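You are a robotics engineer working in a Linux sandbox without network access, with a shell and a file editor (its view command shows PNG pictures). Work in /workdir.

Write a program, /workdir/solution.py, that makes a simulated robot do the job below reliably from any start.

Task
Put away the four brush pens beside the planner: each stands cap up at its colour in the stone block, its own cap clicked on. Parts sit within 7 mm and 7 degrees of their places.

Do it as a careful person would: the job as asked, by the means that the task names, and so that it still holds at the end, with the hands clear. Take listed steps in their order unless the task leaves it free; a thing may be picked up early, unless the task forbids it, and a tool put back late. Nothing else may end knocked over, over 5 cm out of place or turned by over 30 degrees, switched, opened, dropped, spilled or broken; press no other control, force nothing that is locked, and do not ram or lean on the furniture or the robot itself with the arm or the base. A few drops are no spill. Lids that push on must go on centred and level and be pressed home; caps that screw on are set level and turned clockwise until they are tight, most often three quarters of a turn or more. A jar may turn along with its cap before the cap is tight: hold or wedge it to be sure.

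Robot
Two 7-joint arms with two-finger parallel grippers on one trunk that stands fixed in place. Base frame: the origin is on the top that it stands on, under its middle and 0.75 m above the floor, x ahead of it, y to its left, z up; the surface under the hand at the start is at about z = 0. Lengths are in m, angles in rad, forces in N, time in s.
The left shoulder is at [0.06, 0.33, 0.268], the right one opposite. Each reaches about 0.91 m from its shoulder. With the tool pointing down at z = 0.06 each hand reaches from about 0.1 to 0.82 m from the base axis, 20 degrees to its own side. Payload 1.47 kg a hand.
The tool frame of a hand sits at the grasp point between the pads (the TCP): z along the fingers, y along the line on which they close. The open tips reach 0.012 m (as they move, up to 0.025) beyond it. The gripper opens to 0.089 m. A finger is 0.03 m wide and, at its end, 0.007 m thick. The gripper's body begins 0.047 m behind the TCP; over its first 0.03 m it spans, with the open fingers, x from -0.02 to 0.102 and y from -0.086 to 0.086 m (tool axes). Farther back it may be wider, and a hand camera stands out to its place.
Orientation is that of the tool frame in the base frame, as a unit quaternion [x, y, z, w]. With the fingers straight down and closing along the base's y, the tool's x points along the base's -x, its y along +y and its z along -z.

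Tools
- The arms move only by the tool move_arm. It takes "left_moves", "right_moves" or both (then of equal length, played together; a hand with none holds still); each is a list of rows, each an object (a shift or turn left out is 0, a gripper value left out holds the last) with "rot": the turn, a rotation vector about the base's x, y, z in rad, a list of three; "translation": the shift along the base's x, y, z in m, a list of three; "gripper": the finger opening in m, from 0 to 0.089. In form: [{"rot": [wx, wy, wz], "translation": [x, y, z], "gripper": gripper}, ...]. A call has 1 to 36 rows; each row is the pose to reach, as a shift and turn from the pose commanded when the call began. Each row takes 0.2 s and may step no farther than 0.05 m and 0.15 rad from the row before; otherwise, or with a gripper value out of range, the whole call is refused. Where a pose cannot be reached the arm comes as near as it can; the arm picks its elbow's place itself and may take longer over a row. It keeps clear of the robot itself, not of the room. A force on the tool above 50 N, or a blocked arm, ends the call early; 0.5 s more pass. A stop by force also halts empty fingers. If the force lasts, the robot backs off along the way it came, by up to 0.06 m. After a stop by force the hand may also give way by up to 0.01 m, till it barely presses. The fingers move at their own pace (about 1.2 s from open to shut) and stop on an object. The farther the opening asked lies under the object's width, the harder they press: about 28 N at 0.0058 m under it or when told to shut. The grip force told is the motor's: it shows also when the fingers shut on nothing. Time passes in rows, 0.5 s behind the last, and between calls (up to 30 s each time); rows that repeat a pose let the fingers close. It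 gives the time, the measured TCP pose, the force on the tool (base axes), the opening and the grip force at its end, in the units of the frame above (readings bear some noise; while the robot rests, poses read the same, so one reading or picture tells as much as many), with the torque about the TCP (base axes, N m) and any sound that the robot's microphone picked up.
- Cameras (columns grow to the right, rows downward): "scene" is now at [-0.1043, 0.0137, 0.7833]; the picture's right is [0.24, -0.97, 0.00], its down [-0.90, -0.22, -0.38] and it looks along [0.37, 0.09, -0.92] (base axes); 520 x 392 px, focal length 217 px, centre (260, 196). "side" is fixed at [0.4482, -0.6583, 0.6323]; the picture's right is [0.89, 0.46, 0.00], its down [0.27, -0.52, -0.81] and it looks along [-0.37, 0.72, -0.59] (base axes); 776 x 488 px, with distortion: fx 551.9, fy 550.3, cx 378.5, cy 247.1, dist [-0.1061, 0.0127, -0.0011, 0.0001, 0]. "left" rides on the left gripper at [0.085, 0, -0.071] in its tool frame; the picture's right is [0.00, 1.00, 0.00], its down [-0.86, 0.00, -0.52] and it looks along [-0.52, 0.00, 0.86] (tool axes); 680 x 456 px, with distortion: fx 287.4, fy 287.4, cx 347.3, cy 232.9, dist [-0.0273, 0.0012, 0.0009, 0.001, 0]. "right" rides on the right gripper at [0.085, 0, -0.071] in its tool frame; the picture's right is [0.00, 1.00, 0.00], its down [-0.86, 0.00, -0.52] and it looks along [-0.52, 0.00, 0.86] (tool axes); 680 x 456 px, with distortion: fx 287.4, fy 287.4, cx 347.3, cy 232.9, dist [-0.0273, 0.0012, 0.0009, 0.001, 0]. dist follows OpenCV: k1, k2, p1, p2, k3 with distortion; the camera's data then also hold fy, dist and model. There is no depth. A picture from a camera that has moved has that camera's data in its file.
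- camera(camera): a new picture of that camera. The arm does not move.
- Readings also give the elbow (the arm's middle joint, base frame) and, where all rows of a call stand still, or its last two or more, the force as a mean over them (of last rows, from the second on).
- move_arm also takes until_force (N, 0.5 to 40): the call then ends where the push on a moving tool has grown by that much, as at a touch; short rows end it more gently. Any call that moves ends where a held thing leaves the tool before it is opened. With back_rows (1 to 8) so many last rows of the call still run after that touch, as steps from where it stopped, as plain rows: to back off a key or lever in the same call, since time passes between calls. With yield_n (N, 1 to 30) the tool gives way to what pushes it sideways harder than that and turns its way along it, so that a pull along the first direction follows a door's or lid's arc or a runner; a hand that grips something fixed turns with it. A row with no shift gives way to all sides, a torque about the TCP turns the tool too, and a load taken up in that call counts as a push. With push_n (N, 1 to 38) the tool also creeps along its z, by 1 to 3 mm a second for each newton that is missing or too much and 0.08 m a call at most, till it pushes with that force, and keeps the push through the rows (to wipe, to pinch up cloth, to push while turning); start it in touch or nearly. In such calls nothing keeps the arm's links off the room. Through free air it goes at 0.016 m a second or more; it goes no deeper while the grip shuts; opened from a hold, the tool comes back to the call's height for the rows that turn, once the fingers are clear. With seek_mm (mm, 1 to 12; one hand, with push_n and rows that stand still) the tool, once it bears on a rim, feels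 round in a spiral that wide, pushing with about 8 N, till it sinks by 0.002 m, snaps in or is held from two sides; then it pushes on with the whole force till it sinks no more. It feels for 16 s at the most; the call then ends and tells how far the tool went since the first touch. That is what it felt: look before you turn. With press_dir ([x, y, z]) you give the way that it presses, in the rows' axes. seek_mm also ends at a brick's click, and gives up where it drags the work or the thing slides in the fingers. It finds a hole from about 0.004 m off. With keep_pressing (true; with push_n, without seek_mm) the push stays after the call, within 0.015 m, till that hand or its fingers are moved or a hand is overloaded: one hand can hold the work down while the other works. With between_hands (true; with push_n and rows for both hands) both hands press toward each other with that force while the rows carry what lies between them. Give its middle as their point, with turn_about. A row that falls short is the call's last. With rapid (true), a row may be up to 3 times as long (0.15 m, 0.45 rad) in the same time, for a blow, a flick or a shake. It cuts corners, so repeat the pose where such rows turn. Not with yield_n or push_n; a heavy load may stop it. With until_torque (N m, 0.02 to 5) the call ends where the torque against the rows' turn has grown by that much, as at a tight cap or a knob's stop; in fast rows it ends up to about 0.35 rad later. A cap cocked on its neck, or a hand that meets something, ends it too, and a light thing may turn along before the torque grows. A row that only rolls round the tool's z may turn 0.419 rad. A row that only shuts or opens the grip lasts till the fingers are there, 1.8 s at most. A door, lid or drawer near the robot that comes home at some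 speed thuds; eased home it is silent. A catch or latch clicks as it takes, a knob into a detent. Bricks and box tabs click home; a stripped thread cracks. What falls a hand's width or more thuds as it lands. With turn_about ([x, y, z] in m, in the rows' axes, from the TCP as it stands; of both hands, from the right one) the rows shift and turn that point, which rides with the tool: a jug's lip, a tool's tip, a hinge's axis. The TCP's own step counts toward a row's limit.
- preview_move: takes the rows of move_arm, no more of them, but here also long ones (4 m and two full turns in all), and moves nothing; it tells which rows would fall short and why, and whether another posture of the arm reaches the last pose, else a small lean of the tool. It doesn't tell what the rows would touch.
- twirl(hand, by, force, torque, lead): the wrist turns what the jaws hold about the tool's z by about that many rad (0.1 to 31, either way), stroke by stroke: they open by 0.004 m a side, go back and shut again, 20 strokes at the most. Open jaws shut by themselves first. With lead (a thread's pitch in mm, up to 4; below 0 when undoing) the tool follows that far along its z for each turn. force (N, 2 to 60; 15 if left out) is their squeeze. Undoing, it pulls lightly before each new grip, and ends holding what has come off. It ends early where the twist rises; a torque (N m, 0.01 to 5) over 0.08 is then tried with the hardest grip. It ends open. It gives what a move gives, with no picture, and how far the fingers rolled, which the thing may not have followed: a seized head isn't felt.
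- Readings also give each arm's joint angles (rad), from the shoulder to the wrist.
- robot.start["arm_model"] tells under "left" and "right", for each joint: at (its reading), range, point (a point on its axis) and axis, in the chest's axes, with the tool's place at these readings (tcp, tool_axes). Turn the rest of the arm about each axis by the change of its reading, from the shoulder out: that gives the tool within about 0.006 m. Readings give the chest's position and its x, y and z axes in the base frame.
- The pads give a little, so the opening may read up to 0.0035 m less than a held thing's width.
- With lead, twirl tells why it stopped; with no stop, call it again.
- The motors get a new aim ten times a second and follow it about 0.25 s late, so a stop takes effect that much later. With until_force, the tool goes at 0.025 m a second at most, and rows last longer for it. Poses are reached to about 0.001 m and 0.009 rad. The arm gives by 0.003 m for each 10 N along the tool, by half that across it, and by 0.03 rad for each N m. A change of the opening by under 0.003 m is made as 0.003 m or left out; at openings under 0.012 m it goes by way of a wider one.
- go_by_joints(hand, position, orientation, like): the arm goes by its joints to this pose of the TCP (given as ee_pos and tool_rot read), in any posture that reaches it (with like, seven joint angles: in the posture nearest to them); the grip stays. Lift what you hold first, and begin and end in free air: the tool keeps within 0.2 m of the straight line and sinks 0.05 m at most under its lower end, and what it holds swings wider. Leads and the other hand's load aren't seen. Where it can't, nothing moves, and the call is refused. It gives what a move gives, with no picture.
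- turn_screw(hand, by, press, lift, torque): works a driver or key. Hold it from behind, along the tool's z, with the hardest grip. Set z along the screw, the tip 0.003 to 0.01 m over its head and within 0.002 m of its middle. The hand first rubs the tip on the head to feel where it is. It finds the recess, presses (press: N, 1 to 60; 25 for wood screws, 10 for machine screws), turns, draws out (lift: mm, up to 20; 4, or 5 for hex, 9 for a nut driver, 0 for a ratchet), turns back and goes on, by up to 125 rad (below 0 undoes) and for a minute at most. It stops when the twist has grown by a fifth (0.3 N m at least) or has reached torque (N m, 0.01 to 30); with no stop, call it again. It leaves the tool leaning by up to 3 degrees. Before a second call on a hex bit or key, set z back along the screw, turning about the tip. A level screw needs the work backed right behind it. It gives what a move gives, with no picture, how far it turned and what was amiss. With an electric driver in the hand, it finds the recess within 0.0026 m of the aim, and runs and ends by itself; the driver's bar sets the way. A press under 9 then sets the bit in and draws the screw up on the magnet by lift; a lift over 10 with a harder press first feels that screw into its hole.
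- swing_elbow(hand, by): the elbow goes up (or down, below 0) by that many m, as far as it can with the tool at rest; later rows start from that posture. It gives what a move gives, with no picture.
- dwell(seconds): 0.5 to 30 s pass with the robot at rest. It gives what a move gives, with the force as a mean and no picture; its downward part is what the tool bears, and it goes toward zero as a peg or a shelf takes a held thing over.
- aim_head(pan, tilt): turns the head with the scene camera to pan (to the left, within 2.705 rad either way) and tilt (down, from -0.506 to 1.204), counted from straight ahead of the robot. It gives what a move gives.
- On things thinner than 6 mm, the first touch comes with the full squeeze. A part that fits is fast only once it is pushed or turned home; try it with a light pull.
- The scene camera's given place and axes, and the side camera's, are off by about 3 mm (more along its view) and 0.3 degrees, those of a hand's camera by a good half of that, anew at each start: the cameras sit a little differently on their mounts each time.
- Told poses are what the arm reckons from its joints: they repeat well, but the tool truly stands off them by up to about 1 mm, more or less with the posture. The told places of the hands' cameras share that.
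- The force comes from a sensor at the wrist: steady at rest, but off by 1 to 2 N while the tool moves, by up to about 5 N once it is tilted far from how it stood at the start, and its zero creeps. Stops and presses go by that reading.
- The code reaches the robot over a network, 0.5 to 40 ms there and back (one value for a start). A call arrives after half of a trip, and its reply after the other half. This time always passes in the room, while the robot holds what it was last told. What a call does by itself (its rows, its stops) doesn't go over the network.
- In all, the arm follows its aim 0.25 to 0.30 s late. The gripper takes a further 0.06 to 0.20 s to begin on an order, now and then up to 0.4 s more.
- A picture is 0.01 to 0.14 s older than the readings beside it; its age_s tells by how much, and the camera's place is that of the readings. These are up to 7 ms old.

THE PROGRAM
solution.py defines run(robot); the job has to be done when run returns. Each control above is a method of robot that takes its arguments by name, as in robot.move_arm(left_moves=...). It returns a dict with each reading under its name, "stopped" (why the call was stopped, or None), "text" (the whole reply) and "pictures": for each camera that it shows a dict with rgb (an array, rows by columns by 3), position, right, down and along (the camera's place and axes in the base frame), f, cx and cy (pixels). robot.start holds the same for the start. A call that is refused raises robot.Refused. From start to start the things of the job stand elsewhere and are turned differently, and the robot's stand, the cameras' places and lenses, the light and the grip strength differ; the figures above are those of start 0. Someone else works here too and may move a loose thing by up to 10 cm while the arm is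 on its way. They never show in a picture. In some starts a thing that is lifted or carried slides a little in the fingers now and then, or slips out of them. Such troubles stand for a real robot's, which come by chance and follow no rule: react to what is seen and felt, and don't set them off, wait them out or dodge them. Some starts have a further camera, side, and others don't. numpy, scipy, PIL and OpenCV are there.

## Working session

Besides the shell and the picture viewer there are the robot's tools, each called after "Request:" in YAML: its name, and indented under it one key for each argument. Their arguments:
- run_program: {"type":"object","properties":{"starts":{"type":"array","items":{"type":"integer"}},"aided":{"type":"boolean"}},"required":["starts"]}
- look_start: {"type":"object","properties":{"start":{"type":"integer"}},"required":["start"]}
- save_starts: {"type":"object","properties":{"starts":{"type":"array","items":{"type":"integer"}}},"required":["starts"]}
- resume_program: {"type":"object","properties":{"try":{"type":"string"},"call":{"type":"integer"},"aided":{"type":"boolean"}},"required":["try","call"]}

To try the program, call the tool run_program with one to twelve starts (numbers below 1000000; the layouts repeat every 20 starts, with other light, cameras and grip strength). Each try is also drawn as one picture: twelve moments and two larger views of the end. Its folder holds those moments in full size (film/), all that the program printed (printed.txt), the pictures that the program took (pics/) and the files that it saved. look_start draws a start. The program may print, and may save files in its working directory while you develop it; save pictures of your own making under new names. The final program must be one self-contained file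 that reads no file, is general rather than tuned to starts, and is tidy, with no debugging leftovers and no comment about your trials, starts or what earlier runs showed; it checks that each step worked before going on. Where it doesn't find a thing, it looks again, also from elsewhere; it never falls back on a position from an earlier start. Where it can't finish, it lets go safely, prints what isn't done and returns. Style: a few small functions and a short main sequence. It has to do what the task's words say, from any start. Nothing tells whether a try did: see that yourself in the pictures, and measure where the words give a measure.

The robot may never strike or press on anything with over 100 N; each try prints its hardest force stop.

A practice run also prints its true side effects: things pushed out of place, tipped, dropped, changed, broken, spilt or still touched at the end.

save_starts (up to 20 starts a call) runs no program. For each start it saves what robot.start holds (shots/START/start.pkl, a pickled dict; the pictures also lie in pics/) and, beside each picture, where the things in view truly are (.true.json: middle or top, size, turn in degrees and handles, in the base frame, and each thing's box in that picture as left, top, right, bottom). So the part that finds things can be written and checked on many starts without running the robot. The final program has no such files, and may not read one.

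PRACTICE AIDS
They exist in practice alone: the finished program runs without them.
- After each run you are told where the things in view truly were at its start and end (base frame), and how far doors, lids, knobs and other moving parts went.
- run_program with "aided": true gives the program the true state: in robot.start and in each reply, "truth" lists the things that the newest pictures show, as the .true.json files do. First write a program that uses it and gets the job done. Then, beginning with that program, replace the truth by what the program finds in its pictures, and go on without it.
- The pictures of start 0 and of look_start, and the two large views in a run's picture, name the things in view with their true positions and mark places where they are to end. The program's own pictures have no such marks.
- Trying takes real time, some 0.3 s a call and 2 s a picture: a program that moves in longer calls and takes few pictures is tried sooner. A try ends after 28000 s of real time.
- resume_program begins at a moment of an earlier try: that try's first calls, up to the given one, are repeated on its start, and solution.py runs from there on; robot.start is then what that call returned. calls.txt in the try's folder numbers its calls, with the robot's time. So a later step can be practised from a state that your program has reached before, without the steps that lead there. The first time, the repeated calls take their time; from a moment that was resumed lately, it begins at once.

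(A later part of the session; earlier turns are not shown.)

```bash
cd /workdir; cat build.sh; wc -l src/*.py; cat src/a_head.py src/b_arm.py
```

```text
#!/bin/bash
cd /workdir
cat src/a_head.py src/b_arm.py src/c_see.py src/d_paths.py src/e_job.py > sol.py
cp sol.py solution.py
if [ "$1" = dev ]; then cat src/z_dev.py >> solution.py; fi
python3 -m py_compile solution.py && wc -l solution.py
   58 src/a_head.py
  159 src/b_arm.py
  407 src/c_see.py
   84 src/d_paths.py
  341 src/e_job.py
   56 src/z_dev.py
 1105 total
"""Stand the four brush pens in the stone block, each at its colour, and click their caps on."""
import itertools
from dataclasses import dataclass

import cv2
import numpy as np
from numpy.lib.stride_tricks import sliding_window_view
from scipy import ndimage
from scipy.optimize import least_squares, linear_sum_assignment
from scipy.spatial.transform import Rotation

UP = np.array([0.0, 0.0, 1.0])
CHANCE = np.random.default_rng(0)  # so that a second attempt differs from the first

# The things, in m.
BLOCK_TOP, HOLE_FLOOR = 0.056, 0.012
HOLE_ROW = 0.045 * (np.arange(4) - 1.5)
PEN_LENGTH, CAP_LENGTH = 0.179, 0.048
HALF_LENGTH = {"pen": PEN_LENGTH / 2, "cap": CAP_LENGTH / 2}
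CAP_CORNERS = 0.0132  # the six-sided cap's width, gripped as it lies
CAPPED_TOP = 0.201
DESK_DEPTH = 0.63  # the stores at the back of the desk are left alone

# The hand, in its tool frame.
CAMERA = np.array([0.085, 0.0, -0.071])
GAZE = np.array([-0.52, 0.0, 0.854])
GRIP_DEPTH = 0.02  # of a rod's axis, taken with the fingers' ends down on the desk
WIDE = 0.089
FINGER_EDGES = 0.001 * np.array([  # round an open finger's outline as the camera sees it; y counts from the pad
    [[15.2, 7.3, -3], [15.2, 7.3, 9]], [[14.2, 6, 11.3], [14.2, 2, 11.3]],
    [[11, 0.6, 11.7], [-11, 0.6, 11.7]], [[-14.9, 0.2, 6], [-14.9, 0.2, -20]]])
PAD_TINT = np.array([1.12, 1.0, 0.86])  # of the grey pads over the wooden desk, in white light


class Trouble(Exception):
    """A step did not work out and has to be tried again."""


def unit(v):
    return v / np.linalg.norm(v, axis=-1, keepdims=True)


def heading(angle):
    return np.array([np.cos(angle), np.sin(angle), 0.0])


def frame(x, z):
    """Axes (as columns) with x as given and z as near to the given one as may be."""
    x = unit(np.asarray(x, float))
    y = unit(np.cross(z, x))
    return np.column_stack([x, y, np.cross(x, y)])


def pitched(rot, pitch, roll=0.0):
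    """Tool axes turned about their y (fingers toward the camera's side), after a roll about their x."""
    return rot @ Rotation.from_euler("XY", [roll, pitch]).as_matrix()


# ---------------------------------------------------------------- the arms

def upright_shoulder(joints):
    """The same postures, with the shoulder turned half round in those whose upper arm is twisted over."""
    twin = joints * [1, -1, 1, 1, 1, 1, 1] - np.sign(joints) * [np.pi, 0, np.pi, 0, 0, 0, 0]
    return np.where(np.abs(joints[:, 2:3]) > np.pi / 2, twin, joints)


class Hand:
    """One arm: its readings, its moves and a kinematic model to choose postures with."""

    def __init__(self, robot, name):
        self.robot, self.name = robot, name
        model, chest = robot.start["arm_model"][name], np.array(robot.start["chest position"])
        self.zero = np.array(model["at"])
        self.low, self.high = np.array(model["range"]).T
        self.pivots, self.axes = np.array(model["point"]) + chest, unit(np.array(model["axis"]))
        self.tcp = np.array(model["tcp"]) + chest
        self.tool = Rotation.from_matrix(np.transpose(model["tool_axes"])).as_matrix()
        self.base = self.pivots[0] * [1, 1, 0]
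        self.read(robot.start)
        self.eye, self.gains = CAMERA, 1.0
        self.move(grip=WIDE)
        pic = self.picture()
        self.eye, self.gains = CAMERA + mount_error(pic, self), white_balance(pic, self)

    def read(self, reply):
        self.pos = np.array(reply[self.name + "_ee_pos"])
        self.rot = Rotation.from_quat(reply[self.name + "_tool_rot"]).as_matrix()
        self.joints = np.array(reply[self.name + "_joint angles"])
        self.width = reply[self.name + "_width"]
        return reply

    def holds(self):
        return 0.0085 < self.width < 0.016

    def keep_hold(self):
        if not self.holds():
            raise Trouble(f"the {self.name} hand is empty")

    def picture(self):
        pic = self.robot.camera(camera=self.name)["pictures"][self.name]
        return {**pic, "position": self.pos + self.rot @ self.eye, "gains": self.gains}

    def move(self, pos=None, rot=None, grip=None, step=0.04, **options):
        """Go along a straight line and settle; returns the reply of the last call made."""
        shift = np.zeros(3) if pos is None else pos - self.pos
        turn = np.zeros(3) if rot is None else Rotation.from_matrix(rot @ self.rot.T).as_rotvec()
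        count = max(1, int(np.ceil(max(np.linalg.norm(shift) / step, np.linalg.norm(turn) / 0.13))))
        for first in range(0, count, 35):
            rows = [{"translation": (shift * i / count).tolist(), "rot": (turn * i / count).tolist()}
                    for i in range(1, min(35, count - first) + 1)]
            if grip is not None:
                rows[0]["gripper"] = grip
            reply = self.read(self.robot.move_arm(**{self.name + "_moves": rows + rows[-1:]}, **options))
            if reply["stopped"]:
                break
        return reply

    def go(self, pos, rot=None, grip=None):
        """A straight move through free air that has to arrive; low down near the stores it feels its way."""
        wary = pos[2] < STORES_TOP and pos[0] + max(self.rot[0] @ CAMERA, 0) > STORES_FRONT - 0.05
        reply = self.move(pos, rot, grip, **({"until_force": 4} if wary else {}))
        if reply["stopped"] or np.linalg.norm(self.pos - pos) > 0.008:
            raise Trouble(f"the {self.name} hand fell short: {reply['stopped']}")

    def forward(self, joints):
        """Tool place, tool axes, pivots and joint axes for each row of joint angles."""
        rot, shift = np.tile(np.eye(3), (len(joints), 1, 1)), np.zeros((len(joints), 3))
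        pivots, axes = [], []
        for pivot, axis, angle in zip(self.pivots, self.axes, (joints - self.zero).T):
            pivots.append(rot @ pivot + shift)
            axes.append(rot @ axis)
            rot = Rotation.from_rotvec(axes[-1] * angle[:, None]).as_matrix() @ rot
            shift = pivots[-1] - rot @ pivot
        return rot @ self.tcp + shift, rot @ self.tool, np.stack(pivots, 1), np.stack(axes, 1)

    def inverse(self, pos, rot, joints, rounds):
        """Damped least squares from each row of joint angles; also tells which rows arrived."""
        for _ in range(rounds):
            at, turned, pivots, axes = self.forward(joints)
            error = np.hstack([pos - at, 0.3 * Rotation.from_matrix(rot @ turned.transpose(0, 2, 1)).as_rotvec()])
            jac = np.concatenate([np.cross(axes, at[:, None] - pivots), 0.3 * axes], 2)
            step = (jac @ np.linalg.solve(jac.transpose(0, 2, 1) @ jac + 4e-4 * np.eye(6), error[..., None]))[..., 0]
            step /= np.maximum(1, np.abs(step).max(1, keepdims=True) / 0.4)
            joints = np.clip(joints + step, self.low, self.high)
        return joints, np.linalg.norm(error, axis=1) < 0.002

    def clearance(self, joints, posts, opening, held=0.0):
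        """The least gap between the arm, as a string of balls, and the upright posts, for each row of angles."""
        at, rot, pivots, _ = self.forward(joints)
        y = opening / 2
        half = np.array([[0.009, y + 0.003, 0.018, 0.006], [-0.009, y + 0.003, 0.018, 0.006],
                         [0, y + 0.005, 0.003, 0.0095], [0, y + 0.01, -0.022, 0.009], [0, y + 0.022, -0.038, 0.009],
                         [0, 0.65 * y + 0.046, -0.05, 0.011], [0, 0.024, -0.075, 0.03], [held, 0, 0.018, 0.004]])
        tool = np.vstack([half, half * [-1, -1, 1, 1],
                          [[0.087, 0, -0.075, 0.028], [0, 0, -0.12, 0.05], [0, 0, -0.17, 0.045], [0, 0, -0.235, 0.05]]])
        shoulder, elbow, wrist, flange = pivots[:, 1], pivots[:, 3], pivots[:, 4], pivots[:, 6]
        arm = np.stack([0.3 * shoulder + 0.7 * elbow, elbow, (2 * elbow + wrist) / 3, (elbow + 2 * wrist) / 3,
                        wrist, (wrist + flange) / 2], 1)
        balls = np.concatenate([at[:, None] + tool[:, :3] @ rot.transpose(0, 2, 1), arm], 1)
        radii = np.concatenate([tool[:, 3], [0.07, 0.08, 0.06, 0.055, 0.055, 0.045]])
        beside = np.linalg.norm(balls[:, :, None, :2] - posts[:, :2], axis=-1) - posts[:, 2]
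        beyond = np.maximum(posts[:, 3] - balls[..., 2:], balls[..., 2:] - posts[:, 4])
        gaps = np.hypot(np.maximum(beside, 0), np.maximum(beyond, 0)).min(-1)
        return (np.minimum(gaps, np.where(radii > 0.02, balls[..., 2], 1)) - radii).min(1)

    def plan(self, paths, posts, held=0.0):
        """Rate paths, each a list of (place, axes, opening). Gives the best rating (above 0 is feasible),
        that path's index, and the joint angles in which to begin it."""
        tries = 16
        places, rots, openings = (np.repeat([[pose[k] for pose in path] for path in paths], tries, 0) for k in range(3))
        joints = CHANCE.uniform([-0.7, -0.5, -0.9, 1.2, -1.2, 0.7, -2.8], [0.7, 0.8, 0.9, 2.8, 1.2, 2.0, 2.8],
                                (len(places), 7))
        wrists = places[:, -1] - 0.24 * rots[:, -1, :, 2] - self.base
        joints[:, 0] += self.axes[0, 2] * np.arctan2(wrists[:, 1], wrists[:, 0])
        rating, slouch = np.ones(len(joints)), 0
        for k in reversed(range(places.shape[1])):
            joints, arrived = self.inverse(places[:, k], rots[:, k], joints, 40 if k == places.shape[1] - 1 else 12)
            joints = upright_shoulder(joints)
            slouch = np.maximum(slouch, np.abs(joints[:, 2]) + np.abs(joints[:, 4]) / 2)
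            spare = np.minimum(np.minimum(joints - self.low, self.high - joints).min(1), joints[:, 5] - 0.05)
            gap = self.clearance(joints, posts, openings[0, k], held)
            rating = np.minimum.reduce([rating, np.where(arrived, 1, -1), (spare - 0.03) / 0.3, (gap - 0.003) / 0.04])
        rating = np.where(rating > 0, rating / (1 + 0.3 * slouch), rating)
        return rating.max(), rating.argmax() // tries, joints[rating.argmax()]

    def travel(self, goal, posts, held=0.0):
        """Swing by the joints into a posture, in stages or higher up if that way is clearer or the other is refused."""
        def gap(start, end):
            line = np.linspace(start, end, 12)[1:-1]
            lowest = self.forward(line)[0][:, 2].min()
            return min(self.clearance(line, posts, self.width, held).min(), lowest - 0.15, 0.04)

        for stage in range(7):
            between = self.joints + np.array([[0.5], [0.25]]) * (goal - self.joints)
            pos, rot, _, _ = self.forward(between)
            vias = np.vstack([between, *(self.inverse(pos + lift * UP, rot, between, 12)[0] for lift in (0.08, 0.16))])
            gaps = np.array([[gap(self.joints, via), gap(via, goal)] for via in vias])
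            least = gaps.min(1)
            if least[0] >= max(least.max() - 0.01 * stage, 0.005) and self.swing(goal):
                return
            if not any(self.swing(vias[k]) for k in np.argsort(-least, kind="stable") if gaps[k, 0] >= 0.005):
                break
        raise Trouble(f"no clear way for the {self.name} arm")

    def swing(self, goal):
        """One move by the joints; tells whether the robot took it on."""
        pos, rot, _, _ = self.forward(goal[None])
        try:
            reply = self.read(self.robot.go_by_joints(
                hand=self.name, position=pos[0].tolist(), like=goal.tolist(),
                orientation=Rotation.from_matrix(rot[0]).as_quat().tolist()))
        except self.robot.Refused:
            return False
        if reply["stopped"]:
            raise Trouble(f"the {self.name} arm was stopped: {reply['stopped']}")
        return True
```

```bash
cd /workdir; cat src/c_see.py
```

```text
# ---------------------------------------------------------------- seeing

COLOURS = {"ochre": (155, 120, 55), "sand": (195, 175, 150), "sage": (95, 105, 80), "rose": (140, 95, 95)}
CAP_TINTS = np.array([[0.81, 0.24, -0.79], [1.02, 0.6, 0.38], [0.44, 0.24, -0.06], [0.7, 0.06, -0.07]])  # log(body / collar)
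PEN_TINTS = np.array([  # log(brush / cone), log(dotted / plain)
    [[0.18, -0.28, -0.74], [0.19, 0.07, -0.01]], [[0.3, -0.07, -0.23], [0.26, 0.15, 0.11]],
    [[0.08, -0.22, -0.42], [0.07, 0.05, 0.01]], [[0.16, -0.36, -0.46], [0.13, 0.02, 0.01]]])
PEN_TEAL = 0.166  # from the butt to the brush
PEN_OUTLINE = 0.001 * np.array([[-3, 0, 30, 138, 142, 153, 166, 178], [0, 8, 9.5, 9.5, 8.3, 7.8, 4.5, 0]])  # along, width
NECK = 0.157  # the height of a standing pen's plain part, above its lettering
CAP_COLLAR = 0.0175  # the teal part at the mouth
SWATCH_OFFSET, SWATCH_HALF = 0.0268, np.array([0.0146, 0.011])


@dataclass(eq=False)
class Rod:
    """A pen or a cap; its axis runs from the butt to the tip, or from the closed end to the mouth."""
    kind: str
    middle: np.ndarray
    axis: np.ndarray
    costs: np.ndarray = 0.0  # how badly each of the colours fits it
    colour: str = None


@dataclass
class Block:
    middle: np.ndarray  # of the row of holes, on the top
    angle: float
    costs: np.ndarray  # how badly each of the colours has fitted each swatch so far

    def __post_init__(self):
        self.row, self.side = heading(self.angle), heading(self.angle - np.pi / 2)
        places = linear_sum_assignment(self.costs.T)[1]
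        self.holes = {colour: self.middle + HOLE_ROW[k] * self.row for colour, k in zip(COLOURS, places)}


def sample(pic, points):
    """The picture's colours at a grid of points in space; zero only where they are out of view."""
    rel = points - pic["position"]
    depth = np.maximum(rel @ pic["along"], 1e-3)
    x, y = rel @ pic["right"] / depth, rel @ pic["down"] / depth
    k1, k2, p1, p2, k3 = pic.get("dist", np.zeros(5))
    r2 = np.minimum(x * x + y * y, 4.0)
    radial = 1 + r2 * (k1 + r2 * (k2 + r2 * k3))
    u = pic["f"] * (x * radial + 2 * p1 * x * y + p2 * (r2 + 2 * x * x)) + pic["cx"] - 0.5
    v = pic.get("fy", pic["f"]) * (y * radial + p1 * (r2 + 2 * y * y) + 2 * p2 * x * y) + pic["cy"] - 0.5
    rgb = pic["rgb"].astype(np.float32) + 0.01
    return pic["gains"] * cv2.remap(rgb, u.astype(np.float32), v.astype(np.float32), cv2.INTER_LINEAR)


def grid(origin, first, along_first, second, along_second):
    """Points of a plane, indexed by the steps along its first and its second direction."""
    return origin + along_first[:, None, None] * first + along_second[None, :, None] * second


def top_view(pic, centre, half, pitch):
    steps = np.arange(-half, half, pitch)
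    points = grid(centre, heading(0), steps, heading(np.pi / 2), steps)
    return sample(pic, points), points


def coolness(rgb):
    return (np.minimum(rgb[..., 1], rgb[..., 2]) - rgb[..., 0]) / (rgb.max(-1) + 15)


def teal(rgb):
    """From 0 to 1: how surely a colour, lit from above, is that of the barrels."""
    return np.clip((coolness(rgb) - 0.07) / 0.09, 0, 1)


def chroma(rgb):
    logs = np.log(np.asarray(rgb, float) + 8)
    return logs - logs.mean(-1, keepdims=True)


def colour_costs(rgb):
    return np.linalg.norm(chroma(rgb) - chroma(list(COLOURS.values())), axis=1)


def centre_line(pic, middle, axis, side, half, reach=0.008):
    """Shift and turn a line, within the plane of axis and side, onto the middle of the teal band near it."""
    along, across = np.arange(-half, half, 0.001), np.arange(-reach, reach + 1e-6, 0.0004)
    for _ in range(3):
        band = teal(sample(pic, grid(middle, axis, along, side, across)))
        full = band.sum(1) * 0.0004 > 0.004
        if full.sum() < 0.3 * len(along):
            return None
        offsets, stations = band[full] @ across / band[full].sum(1), along[full]
        weights = np.ones(len(stations))
        for _ in range(4):
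            slope, offset = np.polyfit(stations, offsets, 1, w=weights)
            weights = 1 / np.hypot(1, (offsets - slope * stations - offset) / 0.0003)
        middle, axis, side = middle + offset * side, unit(axis + slope * side), unit(side - slope * axis)
    return middle, axis


def strip(pic, origin, axis, along, reach):
    """The colours on a band along a line, turned to face the camera, in steps of 0.5 mm across."""
    side = unit(np.cross(axis, origin - pic["position"]))
    return sample(pic, grid(origin, axis, along, side, np.arange(-reach, reach + 1e-6, 0.0005)))


def teal_run(rgb):
    """The row at which the barrel, with which a strip begins, gives way to the brush."""
    rows = coolness(rgb).max(1)
    level = np.median(rows[:len(rows) // 3])
    return np.argmax(np.cumsum(np.clip(rows - level + 0.1, -0.1, 0.03)))


def dark_widths(rgb):
    """How wide the dark band down the middle of a strip is in each row; its narrower side counts."""
    red, middle = rgb[..., 0] + 5, rgb.shape[1] // 2
    dark = np.clip((0.76 - red / np.percentile(red, 85, axis=1, keepdims=True)) / 0.3, 0, 1)
    halves = [np.maximum.accumulate(half[:, -16:], axis=1) for half in (dark[:, :middle], dark[:, :middle:-1])]
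    return np.minimum(*halves).sum(1) * 0.001


def match_pen(pic, middle, axis):
    """The uncapped pen on this line, if there is one: a dark band of a pen's outline, teal but for the brush.
    One end may be marred by a neighbour."""
    along = np.arange(-200, 201) * 0.001
    rgb = strip(pic, middle, axis, along, 0.016)
    rows = dark_widths(rgb), teal(rgb[:, 26:39]).max(1), ~rgb[:, [20, 44]].any(-1).all(1)
    fits = []
    for way, scale in itertools.product((1, -1), np.arange(0.96, 1.17, 0.02)):
        reach = round(102 * scale)
        stations = PEN_LENGTH / 2 + way * along[200 - reach:201 + reach] / scale
        barrel = (stations > -0.002) & (stations < PEN_TEAL)
        width, tint, unseen = (sliding_window_view(row, len(stations)) for row in rows)
        misfit = np.minimum(np.abs(width / scale - np.interp(stations, *PEN_OUTLINE)) / 0.003, 1) + np.abs(tint - barrel) / 2
        misfit[unseen] = 1.5
        ends = [misfit[:, np.abs(stations - end) < 0.012].mean(1) for end in (0, PEN_TEAL)]
        total = misfit[:, barrel].mean(1) + np.min(ends, 0) + 0.3 * np.max(ends, 0)
        fits.append((total.min(), way, along[total.argmin() + reach], unseen[total.argmin(), 5:-5].any()))
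    total, way, shift, cut_off = min(fits)
    return Rod("pen", middle + shift * axis, way * axis) if total < 1.25 and not cut_off else None


def pen_at(pic, middle, axis):
    line = centre_line(pic, middle, axis, np.cross(UP, axis), 0.06)
    return line and match_pen(pic, *line)


def cap_at(pic, spot):
    """The cap whose teal collar is at this spot, if a body of one of the four colours joins it."""
    rgb, points = top_view(pic, spot, 0.016, 0.0005)
    cool = ndimage.gaussian_filter(coolness(rgb), 1.6)
    parts, _ = ndimage.label(cool > min(0.115, cool[24:40, 24:40].mean() - 0.06))
    collar, core = points[parts == parts[24:40, 24:40].max()].mean(0), slice(15, 34)

    def view(angle, near, far):
        return strip(pic, collar, -heading(angle), np.arange(near, far, 0.001), 0.012)

    def stands_out(angle):
        logs = np.log(view(angle, 0.014, 0.052) + 8)
        profile = logs[:20].mean(0)
        around = [profile[:6].mean(0), profile[-6:].mean(0), logs[-4:, core].mean((0, 1))]
        contrast = np.minimum([np.linalg.norm(profile[core] - other, axis=1).mean() for other in around], 0.6)
        return contrast.min() + 0.2 * contrast.mean() - 2 * np.linalg.norm(logs[:20, core].std(0), axis=1).mean()

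    def sharpness(angle):
        logs = np.log(view(angle, -0.004, 0.034) + 8)
        return sum(np.square(np.diff(part.mean(0), axis=0)).sum() for part in (logs[:9], logs[16:]))

    rough = max(np.radians(np.arange(0, 360, 5)), key=stands_out)
    angle = max(rough + np.radians(np.arange(-10, 10.1, 0.5)), key=sharpness)
    body, band = view(angle, 0.015, 0.034)[:, core], view(angle, -0.004, 0.004)[:, core]
    matt = np.argsort(body[..., 2].mean(0))[:7]
    off = np.log(body[:, matt].mean((0, 1)) + 8) - np.log(band[:, matt].mean((0, 1)) + 8) - CAP_TINTS
    costs = np.linalg.norm(off - 0.5 * off.mean(1, keepdims=True), axis=1)
    in_view = view(angle, -0.012, 0.042).any(-1).all()
    two_tone = coolness(band).mean() > max(coolness(body).mean(), -0.02) + 0.1
    if not in_view or not two_tone or stands_out(rough) < 0.15 or costs.min() > 0.4:
        return None
    return Rod("cap", collar - (CAP_LENGTH - CAP_COLLAR) / 2 * heading(angle), heading(angle), costs)


def longest_line(points):
    """The middle and direction of the narrow band that holds the most of these points."""
    def crowd(angle):
        counts, edges = np.histogram((points - points.mean(0)) @ heading(angle), 200, (-0.2, 0.2))
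        counts = np.convolve(counts, np.ones(5), "same")
        return counts.max(), angle, edges[counts.argmax()] + 0.001

    _, angle, offset = max(crowd(angle) for angle in np.radians(np.arange(180)))
    near = np.abs((points - points.mean(0)) @ heading(angle) - offset) < 0.007
    return np.median(points[near], axis=0), heading(angle + np.pi / 2), near


def off_pens(points, pens):
    """Those of the points that lie on none of the pens."""
    for pen in pens:
        along = (points - pen.middle) @ pen.axis
        across = np.linalg.norm(points - pen.middle - along[:, None] * pen.axis, axis=1)
        points = points[(np.abs(along) > PEN_LENGTH / 2 + 0.004) | (across > 0.007)]
    return points


def find_rods(pic, centre, half, pitch=0.001):
    """The loose pens and caps around centre, taken to lie at its height."""
    rgb, points = top_view(pic, centre, half, pitch)
    mask = ndimage.binary_closing(ndimage.gaussian_filter(teal(rgb), 0.0008 / pitch) > 0.5, iterations=2)
    labels, _ = ndimage.label(mask)
    blobs = [points[box][labels[box] == label] for label, box in enumerate(ndimage.find_objects(labels), 1)]
    blobs = [blob for blob in blobs if blob[:, 0].mean() < DESK_DEPTH]
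    pens = []
    for blob in sorted(blobs, key=len, reverse=True):
        blob = off_pens(blob, pens)
        while 200e-6 < len(blob) * pitch ** 2 < 6000e-6:
            middle, axis, near = longest_line(blob)
            pens += filter(None, [pen_at(pic, middle, axis)])
            blob = off_pens(blob[~near], pens)
    rests = [off_pens(blob, pens) for blob in blobs]
    collars = [rest for rest in rests if 40e-6 < len(rest) * pitch ** 2 < 500e-6 and np.linalg.norm(rest.std(0)) < 0.011]
    rods = pens + [cap_at(pic, collar.mean(0)) for collar in collars]
    return [rod for rod in rods if rod and rod.middle[0] < DESK_DEPTH]


def block_template(angle, pitch):
    steps = np.arange(-0.11, 0.11 + 1e-6, pitch)
    points = grid(np.zeros(3), heading(0), steps, heading(np.pi / 2), steps)
    along, across = points @ heading(angle), points @ heading(angle - np.pi / 2)
    local = np.abs(along[..., None] - HOLE_ROW).min(-1)
    shade = np.where((np.abs(along) < 0.093) & (np.abs(across - 0.007) < 0.0355), 1.0, 0.5)
    shade[(local < SWATCH_HALF[0]) & (np.abs(across - SWATCH_OFFSET) < SWATCH_HALF[1])] = 0.4
    shade[np.hypot(local, across) < 0.008] = 0.3
    return shade.astype(np.float32), ((np.abs(along) < 0.097) & (np.abs(across - 0.007) < 0.038)).astype(np.float32)


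def edge_offsets(pic, spots, outward, reach, brightness):
    """How far from each spot, along its direction, the picture brightens fastest, and how fast."""
    steps = np.arange(-reach, reach, 0.0002)
    profiles = brightness(sample(pic, spots[:, None] + steps[:, None] * outward[:, None]), axis=-1)
    rise = ndimage.gaussian_filter1d(profiles, 3, order=1)
    return steps[rise.argmax(1)], rise.max(1)


def mount_error(pic, hand):
    """How far a hand's camera truly sits from its nominal place, in the tool frame, going by the open fingers."""
    spots, outward = [], []
    for side, edge in itertools.product((1, -1), FINGER_EDGES):
        start, end = (edge + [0, hand.width / 2, 0]) * [1, side, 1]
        spots += list(np.linspace(start, end, 12))
        outward += [side * unit(np.cross(start - CAMERA, end - start))] * 12
    spots, outward, error = np.array(spots), np.array(outward), np.zeros(3)
    for reach in (0.006, 0.003, 0.002):
        offsets, _ = edge_offsets(pic, hand.pos + (spots - error) @ hand.rot.T, outward @ hand.rot.T, reach, np.max)
        error += least_squares(lambda v: (outward @ v + offsets) / 0.0003, np.zeros(3), loss="cauchy").x
    return error


def white_balance(pic, hand):
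    """The gains that take the colour cast out of a hand's pictures, going by the pads of the open fingers."""
    x, y, z = hand.rot.T
    pads = [grid(hand.pos + side * hand.width / 2 * y, x, np.linspace(-0.009, 0.009, 8), z, np.linspace(-0.015, 0.006, 8))
            for side in (1, -1)]
    shade = np.median(sample(pic, np.concatenate(pads)), axis=(0, 1))
    return np.clip(PAD_TINT * shade[1] / shade, 0.8, 1.25).astype(np.float32)


def fit_swatches(pic, middle, angle):
    """Move the block's pose onto the edges of its swatches; also tells what share of them agrees."""
    steps = np.linspace(-0.8, 0.8, 9)
    sides = [((sign, t), (sign, 0)) for sign in (-1, 1) for t in steps]
    sides += [(spot[::-1], normal[::-1]) for spot, normal in sides]
    spots = np.array([[x, SWATCH_OFFSET] + SWATCH_HALF * spot for x in HOLE_ROW for spot, _ in sides])
    normals = np.array([normal for _ in HOLE_ROW for _, normal in sides])
    for reach in (0.005, 0.003, 0.002):
        axes = np.array([heading(angle), heading(angle - np.pi / 2)])
        arms, outward = spots @ axes, normals @ axes
        offsets, rise = edge_offsets(pic, middle + arms, outward, reach, np.min)
        rates = np.column_stack([outward[:, :2], np.cross(arms, outward)[:, 2], np.ones(len(spots))])
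        fit = least_squares(lambda v: rates @ v - offsets, np.zeros(4), loss="cauchy", f_scale=0.0004,
                            x_scale=[1, 1, 20, 1], gtol=1e-14)
        middle, angle = middle + [*fit.x[:2], 0], angle + fit.x[2]
    return middle, angle, np.mean((np.abs(fit.fun) < 0.0007) & (rise > 0.8))


def block_guesses(pic, centre, half, pitch=0.002):
    """The likeliest poses of the block around centre, each also shifted by one hole."""
    rgb, points = top_view(pic, np.array([*centre[:2], BLOCK_TOP]), half + 0.11, pitch)
    white = ndimage.gaussian_filter(rgb.min(-1), 0.7)
    found = []
    for angle in np.radians(np.arange(0, 360, 4)):
        template, mask = block_template(angle, pitch)
        scores = np.nan_to_num(cv2.matchTemplate(white, template, cv2.TM_CCOEFF_NORMED, mask=mask), posinf=0, neginf=0)
        scores[scores > 1] = 0
        peak = np.unravel_index(scores.argmax(), scores.shape)
        found.append((scores.max(), angle, points[tuple(np.array(peak) + len(template) // 2)]))
    return [(middle + shift * heading(angle), angle)
            for _, angle, middle in sorted(found, key=lambda f: -f[0])[:5] for shift in (0, -0.045, 0.045)]


def find_block(pic, centre, half, known):
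    """The block as this picture shows it, if it does; where it was last known to stand counts for something."""
    fits = [fit_swatches(pic, *guess) for guess in block_guesses(pic, centre, half)]
    if known:
        *pose, agreeing = fit_swatches(pic, known.middle, known.angle)
        fits.append((*pose, agreeing + 0.08))
    middle, angle, agreeing = max(fits, key=lambda fit: fit[2])
    if agreeing < 0.5:
        return None
    row, side = heading(angle), heading(angle - np.pi / 2)
    patches = [sample(pic, grid(middle + x * row + SWATCH_OFFSET * side, row, np.linspace(-0.012, 0.012, 13),
                                side, np.linspace(-0.008, 0.008, 9))) for x in HOLE_ROW]
    costs = np.minimum([colour_costs(np.median(patch, axis=(0, 1))) for patch in patches], 0.3)
    return Block(middle, angle, costs + (known.costs if known else 0))


def triangulate(pics, points):
    """Where the sight lines from each picture's camera through its point come closest."""
    across = [np.eye(3) - np.outer(ray, ray) for ray in (unit(p - pic["position"]) for pic, p in zip(pics, points))]
    return np.linalg.solve(sum(across), sum(a @ pic["position"] for a, pic in zip(across, pics)))


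def stereo_line(pics, lines, near):
    """The line in space that shows as each picture's (point, direction): its point nearest to near, and its axis."""
    normals = np.array([unit(np.cross(point - pic["position"], axis)) for pic, (point, axis) in zip(pics, lines)])
    axis = unit(np.cross(*normals))
    axis *= np.sign(axis @ lines[0][1])
    levels = [normal @ pic["position"] for normal, pic in zip(normals, pics)]
    return np.linalg.solve(np.vstack([normals, axis]), [*levels, axis @ near]), axis


def stereo_rod(pics, rods):
    """One rod in space from how it shows in two pictures, if they agree."""
    if rods[0].axis @ rods[1].axis < 0.8:
        return None
    if rods[0].kind == "cap":
        collars = [rod.middle + (CAP_LENGTH - CAP_COLLAR) / 2 * rod.axis for rod in rods]
        middle = triangulate(pics, collars) - (CAP_LENGTH - CAP_COLLAR) / 2 * rods[0].axis
        return Rod("cap", middle, unit(rods[0].axis + rods[1].axis), (rods[0].costs + rods[1].costs) / 2)
    pen = match_pen(pics[0], *stereo_line(pics, [(rod.middle, rod.axis) for rod in rods], rods[0].middle))
    if pen:
        pen.costs = sum(pen_colour_costs(pic, pen) for pic in pics)
    return pen


def pen_tints(pic, pen):
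    """How a pen's brush differs from the cone behind it, and its dotted stretch from the plain barrel."""
    butt, stations = pen.middle - PEN_LENGTH / 2 * pen.axis, np.arange(0.14, 0.185, 0.0005)

    def shade(start, end, reach):
        return np.log(strip(pic, butt, pen.axis, np.arange(start, end, 0.0005), reach).mean((0, 1)) + 8)

    edge = stations[teal_run(strip(pic, butt, pen.axis, stations, 0.0005))]
    return np.array([shade(edge + 0.002, edge + 0.006, 0.0005) - shade(edge - 0.007, edge - 0.0015, 0.0005),
                     shade(0.031, 0.053, 0.003) - (shade(0.015, 0.021, 0.003) + shade(0.064, 0.072, 0.003)) / 2])


def pen_colour_costs(pic, pen):
    """How badly each of the four colours fits a pen; hue counts for more than brightness."""
    off = (pen_tints(pic, pen) - PEN_TINTS) * [[1], [2]]
    return np.linalg.norm(off - 0.75 * off.mean(-1, keepdims=True), axis=(1, 2))


def held_pen(pic, hand, pen):
    """The pen in the tool frame, from where its two ends show; pen is how it was last known to sit there."""
    pivot = pen.middle - pen.axis * pen.middle[0] / pen.axis[0]
    upper, lower = np.arange(0.035, 0.105, 0.0003), np.arange(-0.025, -0.125, -0.0005)
    last = teal_run(strip(pic, hand.pos + hand.rot @ pivot, hand.rot[:, 0], upper, 0.0015))
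    red = np.percentile(strip(pic, hand.pos + hand.rot @ pivot, hand.rot[:, 0], lower, 0.0025)[..., 0], 25, axis=1)
    rise = ndimage.gaussian_filter1d(np.log(red + 30), 3, order=1)
    butt = np.argmax(rise > 0.35 * rise.max())
    butt += np.argmax(rise[butt:butt + 10])
    if rise.max() < 0.04 or not 30 < last < len(upper) - 5:
        return None
    sights = [unit(pivot + [end, 0, 0] - hand.eye) for end in (lower[butt], upper[last])]
    return seat_pen(pivot, hand.eye, sights, [(-PEN_LENGTH / 2, -0.0043), (PEN_TEAL - PEN_LENGTH / 2, -0.002)])


def seat_pen(pivot, eye, sights, marks):
    """Slide and turn a pen through the pivot, between the pads, till its marks (along, outward) lie on the sights."""
    def pose(v):
        return pivot + v[0] * pitched(np.eye(3), v[1])[:, 0], pitched(np.eye(3), v[1])

    def misses(v):
        middle, rot = pose(v)
        return [np.cross(sight, middle + rot @ [along, 0, out] - eye)[1] * 1e3
                for sight, (along, out) in zip(sights, marks)]

    middle, rot = pose(least_squares(misses, [0.0, 0.0]).x)
    return Rod("pen", middle, rot[:, 0])


def held_cap(pic, hand, cap, way):
    """The cap in the tool frame, shifted along its own axis (way 0) or across it (2) to where its dark mouth shows."""
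    axes, steps = frame(cap.axis, UP).T, np.arange(-0.0048, 0.0049, 0.0004)
    disc = grid(np.zeros(3), axes[1], steps, axes[2], steps)[np.hypot(steps[:, None], steps) < 0.0048]
    middles = cap.middle + np.arange(-0.008, 0.008, 0.0002)[:, None] * (1.5 if way else 0.7) * axes[way]
    mouths = middles[:, None] + CAP_LENGTH / 2 * cap.axis + disc
    shade = np.log(sample(pic, hand.pos + mouths @ hand.rot.T)[..., 1:].sum(-1) + 20).mean(1)
    return Rod("cap", middles[shade.argmin()], cap.axis, colour=cap.colour)


def standing_pen(pic, neck):
    """The point beside neck at which a standing pen's neck shows, going by its outline, if one does."""
    side = unit(np.cross(UP, neck - pic["position"]))
    heights, shifts = np.arange(-0.016, 0.02, 0.001), np.arange(-0.011, 0.011, 0.0001)
    halves, edges = np.interp(NECK - HOLE_FLOOR + heights, *PEN_OUTLINE) / 2 + 0.0003, []
    for sign in (-1, 1):
        across = sign * halves[:, None] + np.outer(1 + heights / 0.125, shifts)  # it leans from the hole
        redness = sample(pic, neck + heights[:, None, None] * UP + across[..., None] * side) @ [3, -2, 0]
        rise = sign * ndimage.gaussian_filter1d(redness, 5, order=1)
        edges.append(np.maximum((np.sign(rise) * np.sqrt(np.abs(rise))).mean(0), 0))
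    best = np.sqrt(edges).sum(0).argmax()
    return neck + shifts[best] * side if np.min(edges, 0)[best] > 0.75 else None
```

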